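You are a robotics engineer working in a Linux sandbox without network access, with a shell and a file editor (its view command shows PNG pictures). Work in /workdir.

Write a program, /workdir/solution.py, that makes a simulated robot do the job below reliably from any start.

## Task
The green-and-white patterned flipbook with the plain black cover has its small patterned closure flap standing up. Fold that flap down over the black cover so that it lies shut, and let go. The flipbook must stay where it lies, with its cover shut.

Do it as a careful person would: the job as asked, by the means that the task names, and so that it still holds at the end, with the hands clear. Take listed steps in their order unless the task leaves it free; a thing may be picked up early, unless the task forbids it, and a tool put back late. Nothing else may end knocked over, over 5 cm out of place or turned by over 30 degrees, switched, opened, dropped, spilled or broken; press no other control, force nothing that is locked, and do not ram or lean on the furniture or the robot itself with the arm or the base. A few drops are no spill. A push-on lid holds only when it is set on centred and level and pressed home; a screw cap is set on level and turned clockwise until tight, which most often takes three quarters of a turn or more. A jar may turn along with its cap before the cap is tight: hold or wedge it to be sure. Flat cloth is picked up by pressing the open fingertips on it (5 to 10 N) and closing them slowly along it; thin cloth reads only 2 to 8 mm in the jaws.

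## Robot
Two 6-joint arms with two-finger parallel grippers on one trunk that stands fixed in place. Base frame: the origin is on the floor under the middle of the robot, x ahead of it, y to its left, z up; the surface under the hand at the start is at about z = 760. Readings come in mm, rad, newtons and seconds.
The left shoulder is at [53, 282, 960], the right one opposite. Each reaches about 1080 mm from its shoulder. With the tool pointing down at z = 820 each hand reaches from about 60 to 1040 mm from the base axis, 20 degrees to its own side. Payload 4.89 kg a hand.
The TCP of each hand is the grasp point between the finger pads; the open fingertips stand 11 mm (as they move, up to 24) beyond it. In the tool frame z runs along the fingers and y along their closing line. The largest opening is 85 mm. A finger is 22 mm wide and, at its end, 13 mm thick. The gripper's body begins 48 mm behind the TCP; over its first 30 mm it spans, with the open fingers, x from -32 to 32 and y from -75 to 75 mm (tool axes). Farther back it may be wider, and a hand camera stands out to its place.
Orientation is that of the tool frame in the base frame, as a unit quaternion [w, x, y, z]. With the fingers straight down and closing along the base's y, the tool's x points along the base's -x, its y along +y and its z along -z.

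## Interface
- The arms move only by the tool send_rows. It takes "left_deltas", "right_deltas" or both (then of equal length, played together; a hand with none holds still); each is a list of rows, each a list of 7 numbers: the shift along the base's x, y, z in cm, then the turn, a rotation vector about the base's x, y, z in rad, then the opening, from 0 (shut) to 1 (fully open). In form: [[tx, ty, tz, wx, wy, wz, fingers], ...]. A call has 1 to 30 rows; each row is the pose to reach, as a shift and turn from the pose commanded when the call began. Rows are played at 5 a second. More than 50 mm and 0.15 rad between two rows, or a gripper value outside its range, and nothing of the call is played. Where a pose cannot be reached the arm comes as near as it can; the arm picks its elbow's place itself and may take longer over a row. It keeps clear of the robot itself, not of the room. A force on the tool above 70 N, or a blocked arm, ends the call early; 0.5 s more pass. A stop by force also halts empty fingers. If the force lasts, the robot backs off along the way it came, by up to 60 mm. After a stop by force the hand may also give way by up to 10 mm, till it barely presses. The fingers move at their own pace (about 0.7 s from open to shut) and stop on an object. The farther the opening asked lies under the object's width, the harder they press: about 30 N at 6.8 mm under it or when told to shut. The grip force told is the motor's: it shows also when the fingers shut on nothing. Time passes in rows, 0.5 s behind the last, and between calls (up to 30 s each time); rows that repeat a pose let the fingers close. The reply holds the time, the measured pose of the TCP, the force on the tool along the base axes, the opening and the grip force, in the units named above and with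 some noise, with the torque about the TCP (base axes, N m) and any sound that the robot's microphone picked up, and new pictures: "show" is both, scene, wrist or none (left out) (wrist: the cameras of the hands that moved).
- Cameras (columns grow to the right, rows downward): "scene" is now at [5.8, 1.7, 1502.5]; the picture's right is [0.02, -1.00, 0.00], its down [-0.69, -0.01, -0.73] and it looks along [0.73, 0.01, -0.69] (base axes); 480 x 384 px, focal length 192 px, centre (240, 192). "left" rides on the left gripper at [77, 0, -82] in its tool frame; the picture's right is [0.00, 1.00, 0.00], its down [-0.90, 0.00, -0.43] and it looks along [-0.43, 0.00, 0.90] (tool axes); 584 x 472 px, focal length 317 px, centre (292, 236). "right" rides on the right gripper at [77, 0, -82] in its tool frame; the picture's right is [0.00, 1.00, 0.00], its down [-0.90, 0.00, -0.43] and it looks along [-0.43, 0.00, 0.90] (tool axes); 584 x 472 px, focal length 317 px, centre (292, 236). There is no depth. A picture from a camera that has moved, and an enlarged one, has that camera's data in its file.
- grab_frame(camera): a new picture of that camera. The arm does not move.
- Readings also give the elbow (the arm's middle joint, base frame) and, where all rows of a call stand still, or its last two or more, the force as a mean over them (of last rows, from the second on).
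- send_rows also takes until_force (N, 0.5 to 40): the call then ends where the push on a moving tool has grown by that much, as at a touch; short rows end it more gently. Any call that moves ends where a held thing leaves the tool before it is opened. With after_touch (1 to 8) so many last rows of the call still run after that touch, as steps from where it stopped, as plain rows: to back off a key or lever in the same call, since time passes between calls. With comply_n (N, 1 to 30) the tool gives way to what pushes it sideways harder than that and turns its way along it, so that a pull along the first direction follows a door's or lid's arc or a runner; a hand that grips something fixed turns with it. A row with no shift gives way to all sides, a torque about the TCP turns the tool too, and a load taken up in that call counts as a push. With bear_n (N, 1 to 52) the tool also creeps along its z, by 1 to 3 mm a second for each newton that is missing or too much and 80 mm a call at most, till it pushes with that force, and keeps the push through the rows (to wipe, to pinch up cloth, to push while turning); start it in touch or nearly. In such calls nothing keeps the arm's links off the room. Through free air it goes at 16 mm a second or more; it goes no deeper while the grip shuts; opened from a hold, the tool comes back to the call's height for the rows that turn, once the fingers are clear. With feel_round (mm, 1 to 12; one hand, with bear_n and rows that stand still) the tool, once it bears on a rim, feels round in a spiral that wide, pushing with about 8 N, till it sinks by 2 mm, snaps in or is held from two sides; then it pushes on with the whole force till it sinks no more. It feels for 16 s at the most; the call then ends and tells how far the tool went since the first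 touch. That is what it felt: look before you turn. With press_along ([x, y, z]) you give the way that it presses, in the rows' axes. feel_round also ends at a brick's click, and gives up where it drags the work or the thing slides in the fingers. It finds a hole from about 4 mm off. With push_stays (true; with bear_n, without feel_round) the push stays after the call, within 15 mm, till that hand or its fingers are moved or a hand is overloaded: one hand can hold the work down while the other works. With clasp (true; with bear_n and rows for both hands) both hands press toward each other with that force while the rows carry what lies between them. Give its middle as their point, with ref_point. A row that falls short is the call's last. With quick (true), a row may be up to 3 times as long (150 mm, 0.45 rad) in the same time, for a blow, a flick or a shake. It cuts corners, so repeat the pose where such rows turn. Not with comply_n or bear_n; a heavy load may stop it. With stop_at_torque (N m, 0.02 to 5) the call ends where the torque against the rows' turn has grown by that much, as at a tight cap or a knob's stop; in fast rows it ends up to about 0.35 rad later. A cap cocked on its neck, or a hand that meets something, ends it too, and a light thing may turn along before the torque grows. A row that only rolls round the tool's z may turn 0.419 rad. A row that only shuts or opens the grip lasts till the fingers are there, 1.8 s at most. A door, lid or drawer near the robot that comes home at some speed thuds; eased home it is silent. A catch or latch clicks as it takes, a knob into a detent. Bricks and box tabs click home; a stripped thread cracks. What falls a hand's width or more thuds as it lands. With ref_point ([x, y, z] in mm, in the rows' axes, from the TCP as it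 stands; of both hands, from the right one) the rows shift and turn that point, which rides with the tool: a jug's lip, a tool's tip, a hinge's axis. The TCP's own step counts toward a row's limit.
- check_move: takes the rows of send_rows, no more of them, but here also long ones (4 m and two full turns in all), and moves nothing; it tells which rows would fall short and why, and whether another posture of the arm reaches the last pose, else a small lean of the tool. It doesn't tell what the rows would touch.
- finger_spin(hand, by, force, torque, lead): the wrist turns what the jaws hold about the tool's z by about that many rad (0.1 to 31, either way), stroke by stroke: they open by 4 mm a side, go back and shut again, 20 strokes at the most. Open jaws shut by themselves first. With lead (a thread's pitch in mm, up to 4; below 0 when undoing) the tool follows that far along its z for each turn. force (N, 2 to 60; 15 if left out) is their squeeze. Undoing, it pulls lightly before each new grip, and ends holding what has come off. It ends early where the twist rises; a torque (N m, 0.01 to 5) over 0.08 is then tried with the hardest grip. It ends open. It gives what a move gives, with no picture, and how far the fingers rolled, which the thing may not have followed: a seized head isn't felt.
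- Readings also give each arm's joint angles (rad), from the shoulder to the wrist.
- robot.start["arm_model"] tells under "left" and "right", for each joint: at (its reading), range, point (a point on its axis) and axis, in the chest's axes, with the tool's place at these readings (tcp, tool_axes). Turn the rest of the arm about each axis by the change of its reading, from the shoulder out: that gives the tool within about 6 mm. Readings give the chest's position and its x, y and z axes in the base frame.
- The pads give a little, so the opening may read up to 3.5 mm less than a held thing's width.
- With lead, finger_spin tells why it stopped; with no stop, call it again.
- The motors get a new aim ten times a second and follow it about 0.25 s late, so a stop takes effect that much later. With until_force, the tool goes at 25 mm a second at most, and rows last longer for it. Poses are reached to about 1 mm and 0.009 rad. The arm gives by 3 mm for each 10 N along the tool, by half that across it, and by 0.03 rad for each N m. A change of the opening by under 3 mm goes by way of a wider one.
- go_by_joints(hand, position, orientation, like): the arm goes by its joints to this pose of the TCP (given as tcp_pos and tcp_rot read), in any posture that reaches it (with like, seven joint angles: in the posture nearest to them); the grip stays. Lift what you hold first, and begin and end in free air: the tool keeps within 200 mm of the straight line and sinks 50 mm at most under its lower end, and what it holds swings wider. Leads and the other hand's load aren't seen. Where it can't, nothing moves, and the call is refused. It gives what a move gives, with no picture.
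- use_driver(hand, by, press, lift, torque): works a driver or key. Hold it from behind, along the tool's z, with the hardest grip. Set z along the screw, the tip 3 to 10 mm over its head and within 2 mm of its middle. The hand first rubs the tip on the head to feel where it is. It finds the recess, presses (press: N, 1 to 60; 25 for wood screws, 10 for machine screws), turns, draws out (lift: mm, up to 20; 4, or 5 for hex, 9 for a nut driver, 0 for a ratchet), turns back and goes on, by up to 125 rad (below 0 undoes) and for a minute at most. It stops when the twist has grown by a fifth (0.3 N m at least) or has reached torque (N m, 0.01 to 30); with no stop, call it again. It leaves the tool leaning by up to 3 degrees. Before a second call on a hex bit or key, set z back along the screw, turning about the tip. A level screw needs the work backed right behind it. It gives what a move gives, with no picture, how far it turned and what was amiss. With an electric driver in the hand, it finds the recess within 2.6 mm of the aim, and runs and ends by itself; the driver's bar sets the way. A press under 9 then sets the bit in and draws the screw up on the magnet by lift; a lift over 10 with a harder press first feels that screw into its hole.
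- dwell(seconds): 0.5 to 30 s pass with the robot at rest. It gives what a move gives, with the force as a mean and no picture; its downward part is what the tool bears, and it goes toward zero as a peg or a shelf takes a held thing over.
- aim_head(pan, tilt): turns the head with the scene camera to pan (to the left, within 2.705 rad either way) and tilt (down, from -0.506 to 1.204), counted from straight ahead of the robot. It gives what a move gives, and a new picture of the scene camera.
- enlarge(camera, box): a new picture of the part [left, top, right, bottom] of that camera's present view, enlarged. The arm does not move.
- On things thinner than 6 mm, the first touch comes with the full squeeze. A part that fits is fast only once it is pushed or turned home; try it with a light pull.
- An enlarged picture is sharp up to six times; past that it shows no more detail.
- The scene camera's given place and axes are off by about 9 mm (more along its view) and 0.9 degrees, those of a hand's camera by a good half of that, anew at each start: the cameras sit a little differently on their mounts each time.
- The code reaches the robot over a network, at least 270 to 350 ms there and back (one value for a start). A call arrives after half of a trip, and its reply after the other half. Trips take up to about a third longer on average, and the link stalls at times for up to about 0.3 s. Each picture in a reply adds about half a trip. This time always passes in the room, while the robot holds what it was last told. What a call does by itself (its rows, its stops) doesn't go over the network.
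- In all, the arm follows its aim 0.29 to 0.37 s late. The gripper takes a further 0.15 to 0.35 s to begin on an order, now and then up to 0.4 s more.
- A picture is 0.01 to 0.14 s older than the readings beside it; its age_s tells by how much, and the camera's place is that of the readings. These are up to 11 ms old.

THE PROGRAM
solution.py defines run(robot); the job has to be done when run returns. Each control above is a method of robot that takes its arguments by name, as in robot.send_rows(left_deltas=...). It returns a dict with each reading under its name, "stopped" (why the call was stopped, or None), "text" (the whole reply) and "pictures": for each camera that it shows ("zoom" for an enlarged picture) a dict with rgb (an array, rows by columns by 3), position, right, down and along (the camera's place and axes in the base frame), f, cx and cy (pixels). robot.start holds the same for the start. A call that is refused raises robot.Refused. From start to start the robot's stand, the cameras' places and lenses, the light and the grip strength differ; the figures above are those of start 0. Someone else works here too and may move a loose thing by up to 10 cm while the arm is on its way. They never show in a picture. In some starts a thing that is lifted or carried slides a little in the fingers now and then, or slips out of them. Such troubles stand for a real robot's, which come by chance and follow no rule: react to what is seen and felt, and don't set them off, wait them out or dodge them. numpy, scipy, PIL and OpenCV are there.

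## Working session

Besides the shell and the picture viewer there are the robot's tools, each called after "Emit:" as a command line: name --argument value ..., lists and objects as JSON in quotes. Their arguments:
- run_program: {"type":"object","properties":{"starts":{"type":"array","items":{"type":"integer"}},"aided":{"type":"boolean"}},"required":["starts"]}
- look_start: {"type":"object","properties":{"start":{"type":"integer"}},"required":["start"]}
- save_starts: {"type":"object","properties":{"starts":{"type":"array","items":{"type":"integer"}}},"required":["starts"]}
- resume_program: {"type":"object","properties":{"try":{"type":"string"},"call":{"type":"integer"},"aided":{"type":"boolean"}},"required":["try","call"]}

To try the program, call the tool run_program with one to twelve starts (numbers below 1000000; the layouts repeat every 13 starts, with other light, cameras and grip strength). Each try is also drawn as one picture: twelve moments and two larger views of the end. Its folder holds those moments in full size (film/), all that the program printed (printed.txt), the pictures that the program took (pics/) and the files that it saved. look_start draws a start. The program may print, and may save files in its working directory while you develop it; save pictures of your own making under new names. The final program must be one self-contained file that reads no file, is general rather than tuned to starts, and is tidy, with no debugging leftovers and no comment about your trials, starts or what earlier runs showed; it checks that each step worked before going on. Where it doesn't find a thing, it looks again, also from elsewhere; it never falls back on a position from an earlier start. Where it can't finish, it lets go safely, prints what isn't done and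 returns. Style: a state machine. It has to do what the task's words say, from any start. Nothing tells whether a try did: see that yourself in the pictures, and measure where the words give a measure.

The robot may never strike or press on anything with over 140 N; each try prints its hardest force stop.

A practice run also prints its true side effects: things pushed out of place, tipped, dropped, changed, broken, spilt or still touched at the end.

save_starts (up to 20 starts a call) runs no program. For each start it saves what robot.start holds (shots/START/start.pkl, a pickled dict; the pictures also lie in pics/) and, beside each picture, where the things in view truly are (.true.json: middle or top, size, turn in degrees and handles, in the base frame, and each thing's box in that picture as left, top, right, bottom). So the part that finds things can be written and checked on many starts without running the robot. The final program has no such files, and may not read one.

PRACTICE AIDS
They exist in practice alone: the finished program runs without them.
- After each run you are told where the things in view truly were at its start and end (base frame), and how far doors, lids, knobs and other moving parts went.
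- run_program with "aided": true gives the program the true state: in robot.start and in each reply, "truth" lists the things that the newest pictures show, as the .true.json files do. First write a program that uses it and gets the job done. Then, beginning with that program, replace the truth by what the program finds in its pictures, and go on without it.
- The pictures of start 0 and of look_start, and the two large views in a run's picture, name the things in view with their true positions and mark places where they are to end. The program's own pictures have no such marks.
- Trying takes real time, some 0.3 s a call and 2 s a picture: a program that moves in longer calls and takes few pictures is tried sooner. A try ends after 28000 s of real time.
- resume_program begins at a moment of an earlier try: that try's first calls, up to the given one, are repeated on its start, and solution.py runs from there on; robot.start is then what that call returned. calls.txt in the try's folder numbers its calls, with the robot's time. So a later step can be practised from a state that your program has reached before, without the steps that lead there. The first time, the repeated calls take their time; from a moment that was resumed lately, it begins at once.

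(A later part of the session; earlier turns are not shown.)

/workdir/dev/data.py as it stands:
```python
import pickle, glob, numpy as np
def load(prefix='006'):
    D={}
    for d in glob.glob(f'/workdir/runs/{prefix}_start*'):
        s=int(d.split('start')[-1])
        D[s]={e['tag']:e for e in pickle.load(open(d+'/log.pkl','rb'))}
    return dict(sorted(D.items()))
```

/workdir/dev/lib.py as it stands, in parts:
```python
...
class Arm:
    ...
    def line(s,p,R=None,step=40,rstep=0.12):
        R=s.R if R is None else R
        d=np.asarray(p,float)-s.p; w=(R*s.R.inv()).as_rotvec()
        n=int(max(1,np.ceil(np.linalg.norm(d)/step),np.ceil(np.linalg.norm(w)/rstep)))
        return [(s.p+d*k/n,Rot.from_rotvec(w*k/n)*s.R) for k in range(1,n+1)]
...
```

View /workdir/pics/m.png

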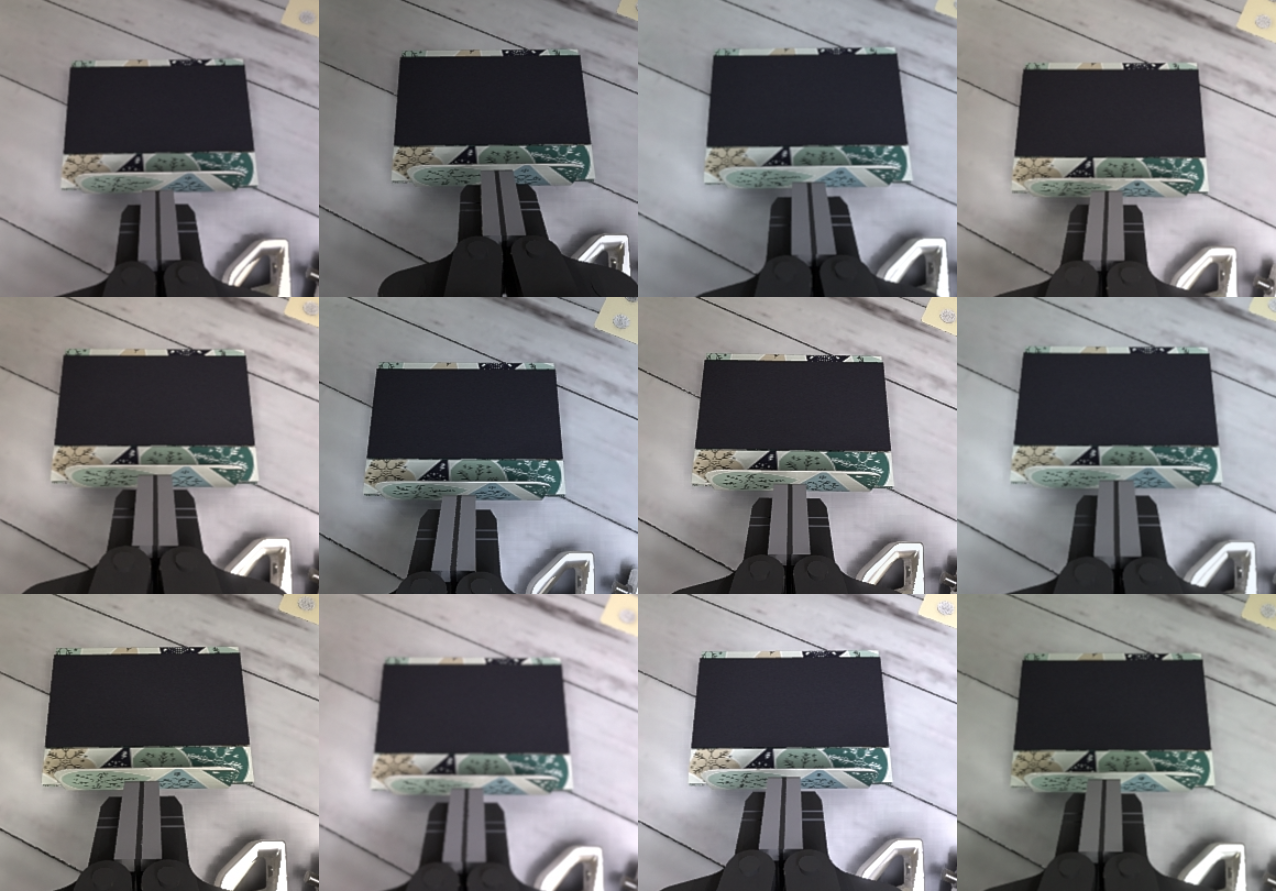

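View /workdir/pics/m2.png

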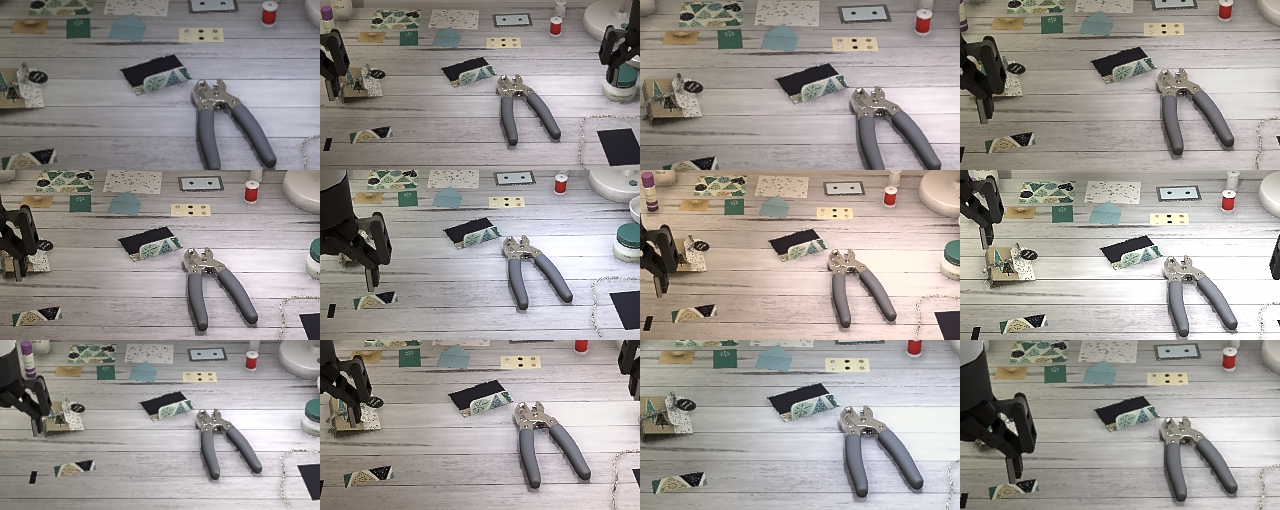

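```bash
cd /workdir; cat > dev/probe.py <<'EOF'
import sys; sys.path.insert(0,'/workdir/dev')
from data import *
import cv2
D=load()
def proj(p,X):
    d=X-p['position']; z=d@p['along']
    return np.stack([p['cx']+p['f']*(d@p['right'])/z, p['cy']+p['f']*(d@p['down'])/z],-1)
fw=np.array([np.cos(np.radians(26)),np.sin(np.radians(26)),0]); lf=np.array([-fw[1],fw[0],0])
def rect(e,s,tag,res=0.5):
    P=np.array([t for t in D[s]['near']['truth'] if t['name']=='closure flap'][0]['pivot'])+[0,0,2]
    u,v=np.meshgrid(np.arange(95,-25,-res),np.arange(75,-75,-res),indexing='ij')
    X=P+u[...,None]*fw+v[...,None]*lf
    m=(proj(e['pic'],X)-0.5).astype(np.float32)
    im=cv2.remap(e['pic']['rgb'],m[...,0],m[...,1],cv2.INTER_LINEAR)
    cv2.line(im,(0,190),(20,190),(255,0,0)); cv2.line(im,(150,0),(150,20),(255,0,0))
    return im
W=np.vstack([np.hstack([rect(D[s][t],s,t) for t in ['z6','far','near2','far2']]) for s in [1,2,8]])
st=np.hstack([D[s]['stage']['pic']['rgb'][230:430,200:400] for s in [1,2,6,7,8,10]])
cv2.imwrite('pics/m.png',np.vstack([W,st])[...,::-1])
EOF
python3 dev/probe.py
```

```text
(no output)
```

View /workdir/pics/m.png

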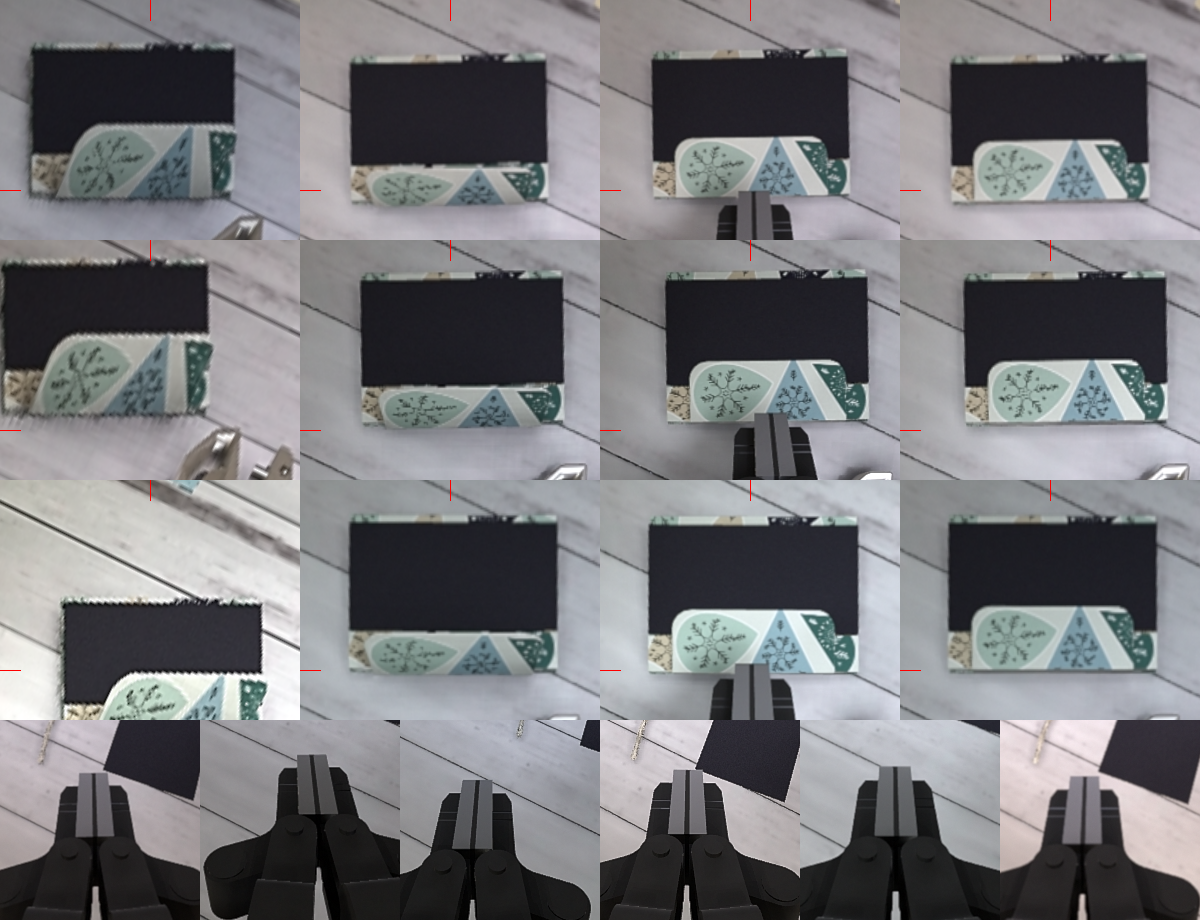

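```bash
cd /workdir; cat > dev/vis.py <<'EOF'
"""Fold the closure flap of the black-covered flipbook shut.

Lengths are in mm and in the base frame, unless said otherwise.
"""
from dataclasses import dataclass

import cv2
import numpy as np
from scipy.spatial.transform import Rotation

UP = np.array([0.0, 0.0, 1.0])
TABLE_Z = 760.0

# The flipbook. "Ahead" is the way from the flap's hinge across the cover to the spine.
BOOK_THICKNESS = 4.0
HINGE_UNDER_COVER = 2.0
COVER_WIDTH = 100.0
COVER_BEGINS, COVER_ENDS = 16.0, 68.0  # ahead of the hinge
FLAP_LENGTH = 28.5

# The shut fingers.
SHOULDER = np.array([0.0, 22.0, 118.0])  # middle of the black fingers' ends, hand camera's axes
SHOULDER_WIDTH = 26.0


@dataclass
class Book:
    """The middle of the flap's hinge line, at the cover's height, and the way the flap shuts."""
    hinge: np.ndarray
    heading: float

    @property
    def ahead(self):
        return np.array([np.cos(self.heading), np.sin(self.heading), 0.0])

    @property
    def left(self):
        return np.cross(UP, self.ahead)

    def point(self, ahead, left=0.0, up=0.0):
        return self.hinge + ahead * self.ahead + left * self.left + up * UP


def camera_axes(picture):
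    return np.array([picture["right"], picture["down"], picture["along"]])


def project(picture, points):
    """Pixel places of points; those behind the camera fall outside the picture."""
    local = (points - picture["position"]) @ camera_axes(picture).T
    depth = local[..., 2:]
    pixels = picture["f"] * local[..., :2] / np.maximum(depth, 1.0) + [picture["cx"], picture["cy"]]
    return np.where(depth > 1.0, pixels, -1e4)


def top_view(picture, frame, aheads, lefts):
    """The picture as seen from above on the frame's level (rows: ahead), and where it has data."""
    points = frame.point(aheads[:, None, None], lefts[None, :, None])
    pixels = (project(picture, points) - 0.5).astype(np.float32)
    height, width = picture["rgb"].shape[:2]
    seen = np.all((pixels >= 0) & (pixels <= [width - 1, height - 1]), axis=-1)
    view = cv2.remap(picture["rgb"], pixels, None, cv2.INTER_LINEAR)
    return view.astype(np.float32), seen


def green_share(picture, book, near, far):
    """How much of the strip from near to far ahead of the hinge is greener than the table."""
    def greenness(view):
        return np.log((view[..., 1] + 8) / (view[..., 0] + 8))

    span = np.arange(-110.0, 110.0, 4.0)
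    around, seen = top_view(picture, book, span + COVER_ENDS / 2, span)
    strip, _ = top_view(picture, book, np.arange(near, far), np.arange(-45.0, 45.0))
    return np.mean(greenness(strip) > np.median(greenness(around)[seen]) + 0.08)


def dark_patches(picture, around, radius):
    """Yields (middle, heading of the short sides, depth) of dark patches shaped like the cover."""
    scale = 1.5
    span = np.arange(-radius, radius, scale)
    frame = Book(np.array([around[0], around[1], TABLE_Z + BOOK_THICKNESS]), 0.0)
    view, seen = top_view(picture, frame, span, span)
    if not seen.any():
        return
    grey = view.mean(axis=2)
    grey[~seen] = np.median(grey[seen])
    coarse = cv2.resize(grey, None, fx=0.2, fy=0.2, interpolation=cv2.INTER_AREA).astype(np.uint8)
    table = cv2.resize(cv2.medianBlur(coarse, 31), grey.shape[::-1])
    disc = cv2.getStructuringElement(cv2.MORPH_ELLIPSE, (9, 9))
    for darkness in (0.45, 0.33, 0.6):
        dark = cv2.morphologyEx((grey < darkness * table).astype(np.uint8), cv2.MORPH_OPEN, disc)
        for outline in cv2.findContours(dark, cv2.RETR_EXTERNAL, cv2.CHAIN_APPROX_SIMPLE)[0]:
            corners = cv2.boxPoints(cv2.minAreaRect(outline))[:, ::-1] * scale - radius
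            short, long = sorted([corners[1] - corners[0], corners[2] - corners[1]], key=np.linalg.norm)
            depth, width = np.linalg.norm(short), np.linalg.norm(long)
            if (abs(width / COVER_WIDTH - 1) < 0.15 and 24 < depth < 62
                    and cv2.contourArea(outline) * scale ** 2 > 0.6 * width * depth):
                yield frame.point(*corners.mean(axis=0)), np.arctan2(short[1], short[0]), depth


def find_books(picture, around, radius):
    """Yields rough poses of black covers that have a green patterned band along one long side."""
    for middle, heading, depth in dark_patches(picture, around, radius):
        for turn in (0.0, np.pi):
            spine = Book(middle, heading + turn).point(depth / 2)
            book = Book(spine, heading + turn)
            book.hinge = book.point(-COVER_ENDS)
            band = green_share(picture, book, 3, COVER_BEGINS - 2)
            behind_spine = green_share(picture, book, COVER_ENDS + 6, COVER_ENDS + 16)
            if DEBUG: print('      cand', middle.round(), round(np.degrees(heading+turn)), round(depth), round(band,2), round(behind_spine,2))
            if band > 0.25 and band > behind_spine:
                yield book


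def edge_offsets(profiles, level, step):
    """How far along each row the brightness first rises through the level."""
    index = np.clip(np.argmax(profiles > level, axis=1), 1, None)
    rows = np.arange(len(profiles))
    before, after = profiles[rows, index - 1], profiles[rows, index]
    return step * (index - 1 + np.clip((level - before) / np.maximum(after - before, 1e-3), 0, 1))


def measure_cover(picture, book):
    """Fits the cover's edges: the refined pose, the cover's width and where its black begins."""
    step, inside = 0.25, 52.0
    reach = np.arange(0.0, 64.0, step)
    across, along = np.arange(-42.0, 42.5), np.arange(inside - 8, inside + 9)

    def grey(aheads, lefts):
        return top_view(picture, book, aheads, lefts)[0].mean(axis=2)

    for _ in range(2):
        black = np.median(grey(along, across))
        level = (black + np.median(grey(along, np.r_[-64.0:-56.0, 57.0:65.0]))) / 2
        spine = inside + edge_offsets(grey(inside + reach, across).T, level, step)
        half = len(across) // 2
        slope = np.median((spine[half + 1:] - spine[:half]) / (across[half + 1:] - across[:half]))
        close = np.abs(spine - slope * across - np.median(spine - slope * across)) < 1.2
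        if close.mean() < 0.5:
            return None
        slope, end = np.polyfit(across[close], spine[close], 1)
        left, right = (np.median(edge_offsets(grey(along, side * reach), level, step)) for side in (1, -1))
        book = Book(book.point(end, (left - right) / 2), book.heading - np.arctan(slope))
        book.hinge = book.point(-COVER_ENDS)
    middle = across[np.abs(across) < 28]
    lip = inside - np.median(edge_offsets(grey(inside - reach, middle).T, level, step))
    return book, left + right, lip


def finger_shoulder(pictures):
    """Where the hand camera sees the end of its shut black fingers, in its own axes, or None.

    The fingers are what is dark in all of the pictures, which are taken from different places.
    """
    greys = [picture["rgb"].mean(axis=2) for picture in pictures]
    bright = np.max([grey / np.median(grey) for grey in greys], axis=0)
    f, cx, cy = (pictures[0][key] for key in ("f", "cx", "cy"))
    dark = cv2.morphologyEx((bright < 0.42).astype(np.uint8), cv2.MORPH_OPEN, np.ones((5, 5)))
    _, labels = cv2.connectedComponents(dark)
    fingers = np.isin(labels, labels[-1][labels[-1] > 0])
    first, last = fingers.argmax(axis=1), fingers.shape[1] - fingers[:, ::-1].argmax(axis=1)
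    widths = np.where(fingers.any(axis=1), last - first, 0)
    top = np.argmax(widths > 0.62 * f * SHOULDER_WIDTH / SHOULDER[2])
    shank = slice(top + 14, top + 34)
    if DEBUG: print('     shoulder', top, np.mean(first[shank]+last[shank])/2, np.mean(widths[shank]))
    depth = f * SHOULDER_WIDTH / max(np.mean(widths[shank]), 1.0)
    column = np.mean(first[shank] + last[shank]) / 2
    return depth * np.array([(column - cx) / f, (top - cy) / f, 1.0])
DEBUG=False
EOF
cat > dev/t1.py <<'EOF'
import sys; sys.path.insert(0,'/workdir/dev')
from data import *
import vis; from vis import *
D=load()
for s in D:
    P=np.array([t for t in D[s]['near']['truth'] if t['name']=='closure flap'][0]['pivot'])
    T=Book(P+[0,0,2],np.radians(26))
    def err(b): d=b.hinge-T.hinge; return f"({d@T.ahead:5.1f},{d@T.left:5.1f},{(np.degrees(b.heading)-26+180)%360-180:5.1f})"
    out=[]
    for tag in ['z3','z3r','z3l','z6end']:
        bs=list(find_books(D[s][tag]['pic'],(850,0),600))
        out.append(f"{tag}:{len(bs)}"+(err(bs[0]) if bs and tag=='z3' else '')+('!!FP' if any(np.linalg.norm(b.hinge-T.hinge)>50 for b in bs) else ''))
    sh=finger_shoulder([D[s][t]['pic'] for t in ['stage','far']])
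    print(s,' '.join(out),'shoulder',sh.round(1))
    out=[]
    for tag in ['far','near','near2','far2']:
        p=D[s][tag]['pic']
        bs=list(find_books(p,P,220))
        b,w,lip=measure_cover(p,bs[0])
        out.append(f"{tag}:{len(bs)}{err(b)} w{w:.1f} lip{lip:.1f}")
    print('    ',' '.join(out))
EOF
python3 dev/t1.py
```

```text
1 z3:3(  3.0,  7.3,  2.0) z3r:1!!FP z3l:0 z6end:3 shoulder [ -1.5  34.3 126.4]
     far:3( -3.5, -0.6,  1.8) w98.6 lip16.1 near:3( -2.3, -0.3,  1.0) w98.4 lip16.3 near2:3( -1.5, -1.1,  1.6) w98.6 lip28.3 far2:3( -3.6, -0.6,  1.5) w98.7 lip29.0
2 z3:3( 15.1, 21.3,  1.8) z3r:2!!FP z3l:0 z6end:3 shoulder [  7.1  25.3 121.4]
     far:3(  7.8, -6.7,  1.1) w101.3 lip14.3 near:3(  8.2, -8.8,  1.9) w101.3 lip14.3 near2:3(  7.9, -8.8,  0.9) w101.3 lip27.2 far2:3(  7.9, -8.6,  1.4) w101.4 lip27.4
3 z3:3(-29.3, -7.1,  1.9) z3r:0 z3l:0 z6end:3 shoulder [  4.1  29.2 115.8]
     far:3(  5.3, -6.4,  2.0) w102.5 lip14.2 near:3(  4.8, -6.6,  1.6) w102.6 lip13.8 near2:3(  4.2, -6.6,  2.3) w102.7 lip26.2 far2:3(  4.5, -5.9,  2.0) w102.4 lip26.9
4 z3:3( 20.2,-14.6,  3.2) z3r:0 z3l:0 z6end:3 shoulder [ -5.5  34.  125.2]
     far:3( -2.1, -0.5,  1.2) w98.4 lip16.2 near:3( -1.8,  0.9,  0.1) w97.7 lip16.7 near2:3( -1.2,  1.8,  0.1) w97.7 lip28.7 far2:3( -2.4,  0.8,  0.7) w98.4 lip28.5
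5 z3:3( 14.8, 17.1,  0.6) z3r:0 z3l:0 z6end:3 shoulder [ -2.7  27.2 113.3]
     far:3(  5.2,  1.1, -0.1) w102.7 lip14.6 near:3(  6.0,  0.1,  0.7) w103.3 lip13.8 near2:3(  5.8,  0.8, -0.3) w103.2 lip26.7 far2:3(  5.7,  1.0, -0.2) w102.7 lip27.4
6 z3:3( 41.1, -0.1,  3.7) z3r:0 z3l:0 z6end:3 shoulder [ -8.3  33.9 113.1]
     far:3( -3.1,  4.3,  0.7) w100.3 lip14.8 near:3( -2.9,  5.3,  0.1) w99.7 lip15.6 near2:3( -3.3,  4.3,  0.2) w100.0 lip27.5 far2:3( -4.7,  4.4,  0.3) w100.4 lip27.5
7 z3:5(-146.6,-495.3, 45.6)!!FP z3r:1!!FP z3l:0 z6end:3 shoulder [ -4.5  32.3 123.1]
     far:3(  0.5,  2.4, -0.4) w100.3 lip14.8 near:3(  0.6,  2.9, -0.9) w99.8 lip15.3 near2:3(  0.8,  2.4, -0.7) w100.0 lip27.6 far2:3( -0.6,  2.0, -0.6) w99.9 lip27.9
8 z3:3(-34.0, -7.1,  1.4) z3r:1!!FP z3l:0 z6end:3 shoulder [ -0.6  28.3 108.2]
     far:3(  6.3, -1.9,  0.6) w104.2 lip13.1 near:3(  5.5, -2.0,  0.8) w105.1 lip12.7 near2:3(  5.0, -1.9,  0.6) w105.1 lip25.5 far2:3(  6.0, -1.7,  0.8) w104.2 lip26.4
9 z3:6(396.4,394.3, 81.5)!!FP z3r:1!!FP z3l:0 z6end:3 shoulder [ -6.3  28.1 103.4]
     far:2(  6.2,  5.9,  1.7) w104.7 lip12.7 near:3(  4.5,  4.7,  1.3) w105.0 lip12.6 near2:3(  4.3,  4.7,  1.2) w105.2 lip25.6 far2:3(  4.8,  5.5,  1.4) w104.4 lip26.2
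10 z3:3( 44.9,-22.9,  3.6)!!FP z3r:0 z3l:0 z6end:3!!FP shoulder [ -4.9  33.4 114.9]
     far:3( -2.7,  1.5,  1.0) w100.0 lip15.3 near:3( -1.4,  1.9,  0.8) w99.8 lip15.5 near2:3( -0.6,  1.1,  1.3) w99.8 lip27.7 far2:3( -1.6,  1.8,  0.6) w100.1 lip28.5
11 z3:3( 31.4,-19.4,  2.4) z3r:0 z3l:0 z6end:3 shoulder [ -6.1  29.1 115.1]
     far:3(  3.9,  2.5,  1.4) w101.9 lip14.0 near:3(  3.6,  2.5,  1.2) w101.8 lip14.1 near2:3(  4.5,  3.1,  0.5) w101.9 lip26.8 far2:3(  4.0,  2.9,  0.9) w101.6 lip27.0
12 z3:3( -1.5,-10.7,  2.5) z3r:0 z3l:0 z6end:3 shoulder [ -6.4  31.4 119.7]
     far:3(  3.3,  0.9,  1.2) w101.5 lip14.3 near:3(  3.2,  1.2,  1.2) w101.3 lip14.6 near2:3(  3.8,  1.2,  1.5) w101.3 lip26.6 far2:3(  4.1,  1.8,  0.6) w101.5 lip27.3
```

```bash
cd /workdir; cat > dev/t2.py <<'EOF'
import sys; sys.path.insert(0,'/workdir/dev')
from data import *
import vis; from vis import *
D=load()
vis.DEBUG=True
ims=[]
for s in [1,2,9]:
    ps=[D[s][t]['pic'] for t in ['stage','far']]
    finger_shoulder(ps)
    g=[p['rgb'].mean(2) for p in ps]; b=np.max([x/np.median(x) for x in g],0)
    a=cv2.resize(ps[1]['rgb'][260:380,230:360],None,fx=3,fy=3,interpolation=cv2.INTER_NEAREST)
    m=cv2.resize(((b<0.42)*255).astype(np.uint8)[260:380,230:360],None,fx=3,fy=3,interpolation=cv2.INTER_NEAREST)
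    ims.append(a if s!=2 else np.dstack([m]*3))
top=np.hstack(ims)
ims=[]
for s,tag in [(7,'z3'),(9,'z3'),(1,'z3r')]:
    p=D[s][tag]['pic']; im=p['rgb'].copy(); print(s,tag)
    for b in find_books(p,(850,0),600):
        c=project(p,np.array([b.point(u,v) for u,v in [(16,50),(68,50),(68,-50),(16,-50)]]))
        cv2.polylines(im,[c.astype(np.int32)],True,(255,0,0))
    ims.append(im[60:330])
bot=np.hstack(ims); top=np.pad(top,((0,0),(0,bot.shape[1]-top.shape[1]),(0,0)))
cv2.imwrite('pics/m.png',np.vstack([top,bot])[...,::-1])
EOF
python3 dev/t2.py | grep -v " 0.0 0.0$"
```

```text
     shoulder 322 288.125 65.15
     shoulder 302 310.425 67.85
     shoulder 322 272.625 79.65
7 z3
      cand [1016. -469.  764.] 72 49 1.0 0.0
      cand [1016. -469.  764.] 252 49 0.0 1.0
      cand [954.  27. 764.] 27 51 0.62 0.0
      cand [954.  27. 764.] 207 51 0.0 0.62
      cand [954.  27. 764.] 27 50 0.62 0.0
      cand [954.  27. 764.] 207 50 0.0 0.62
      cand [1014. -467.  764.] 73 52 1.0 0.0
      cand [1014. -467.  764.] 253 52 0.0 1.0
      cand [954.  27. 764.] 27 52 0.63 0.0
      cand [954.  27. 764.] 207 52 0.0 0.62
9 z3
      cand [1138.  515.  764.] 108 56 0.36 0.0
      cand [1138.  515.  764.] 288 56 0.36 0.15
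      cand [1038.  -45.  764.] 28 53 0.66 0.0
      cand [1038.  -45.  764.] 208 53 0.0 0.65
      cand [1038.  -45.  764.] 29 51 0.67 0.0
      cand [1038.  -45.  764.] 209 51 0.0 0.65
      cand [1027.  247.  764.] 110 50 0.04 0.0
      cand [1027.  247.  764.] 290 50 0.0 0.02
      cand [1038.  -46.  764.] 28 55 0.66 0.0
      cand [1038.  -46.  764.] 208 55 0.0 0.65
      cand [1014. -389.  764.] 78 55 0.73 0.0
      cand [1014. -389.  764.] 258 55 0.03 0.51
1 z3r
      cand [ 907. -574.  764.] 90 52 1.0 0.52
      cand [ 907. -574.  764.] 270 52 0.68 1.0
```

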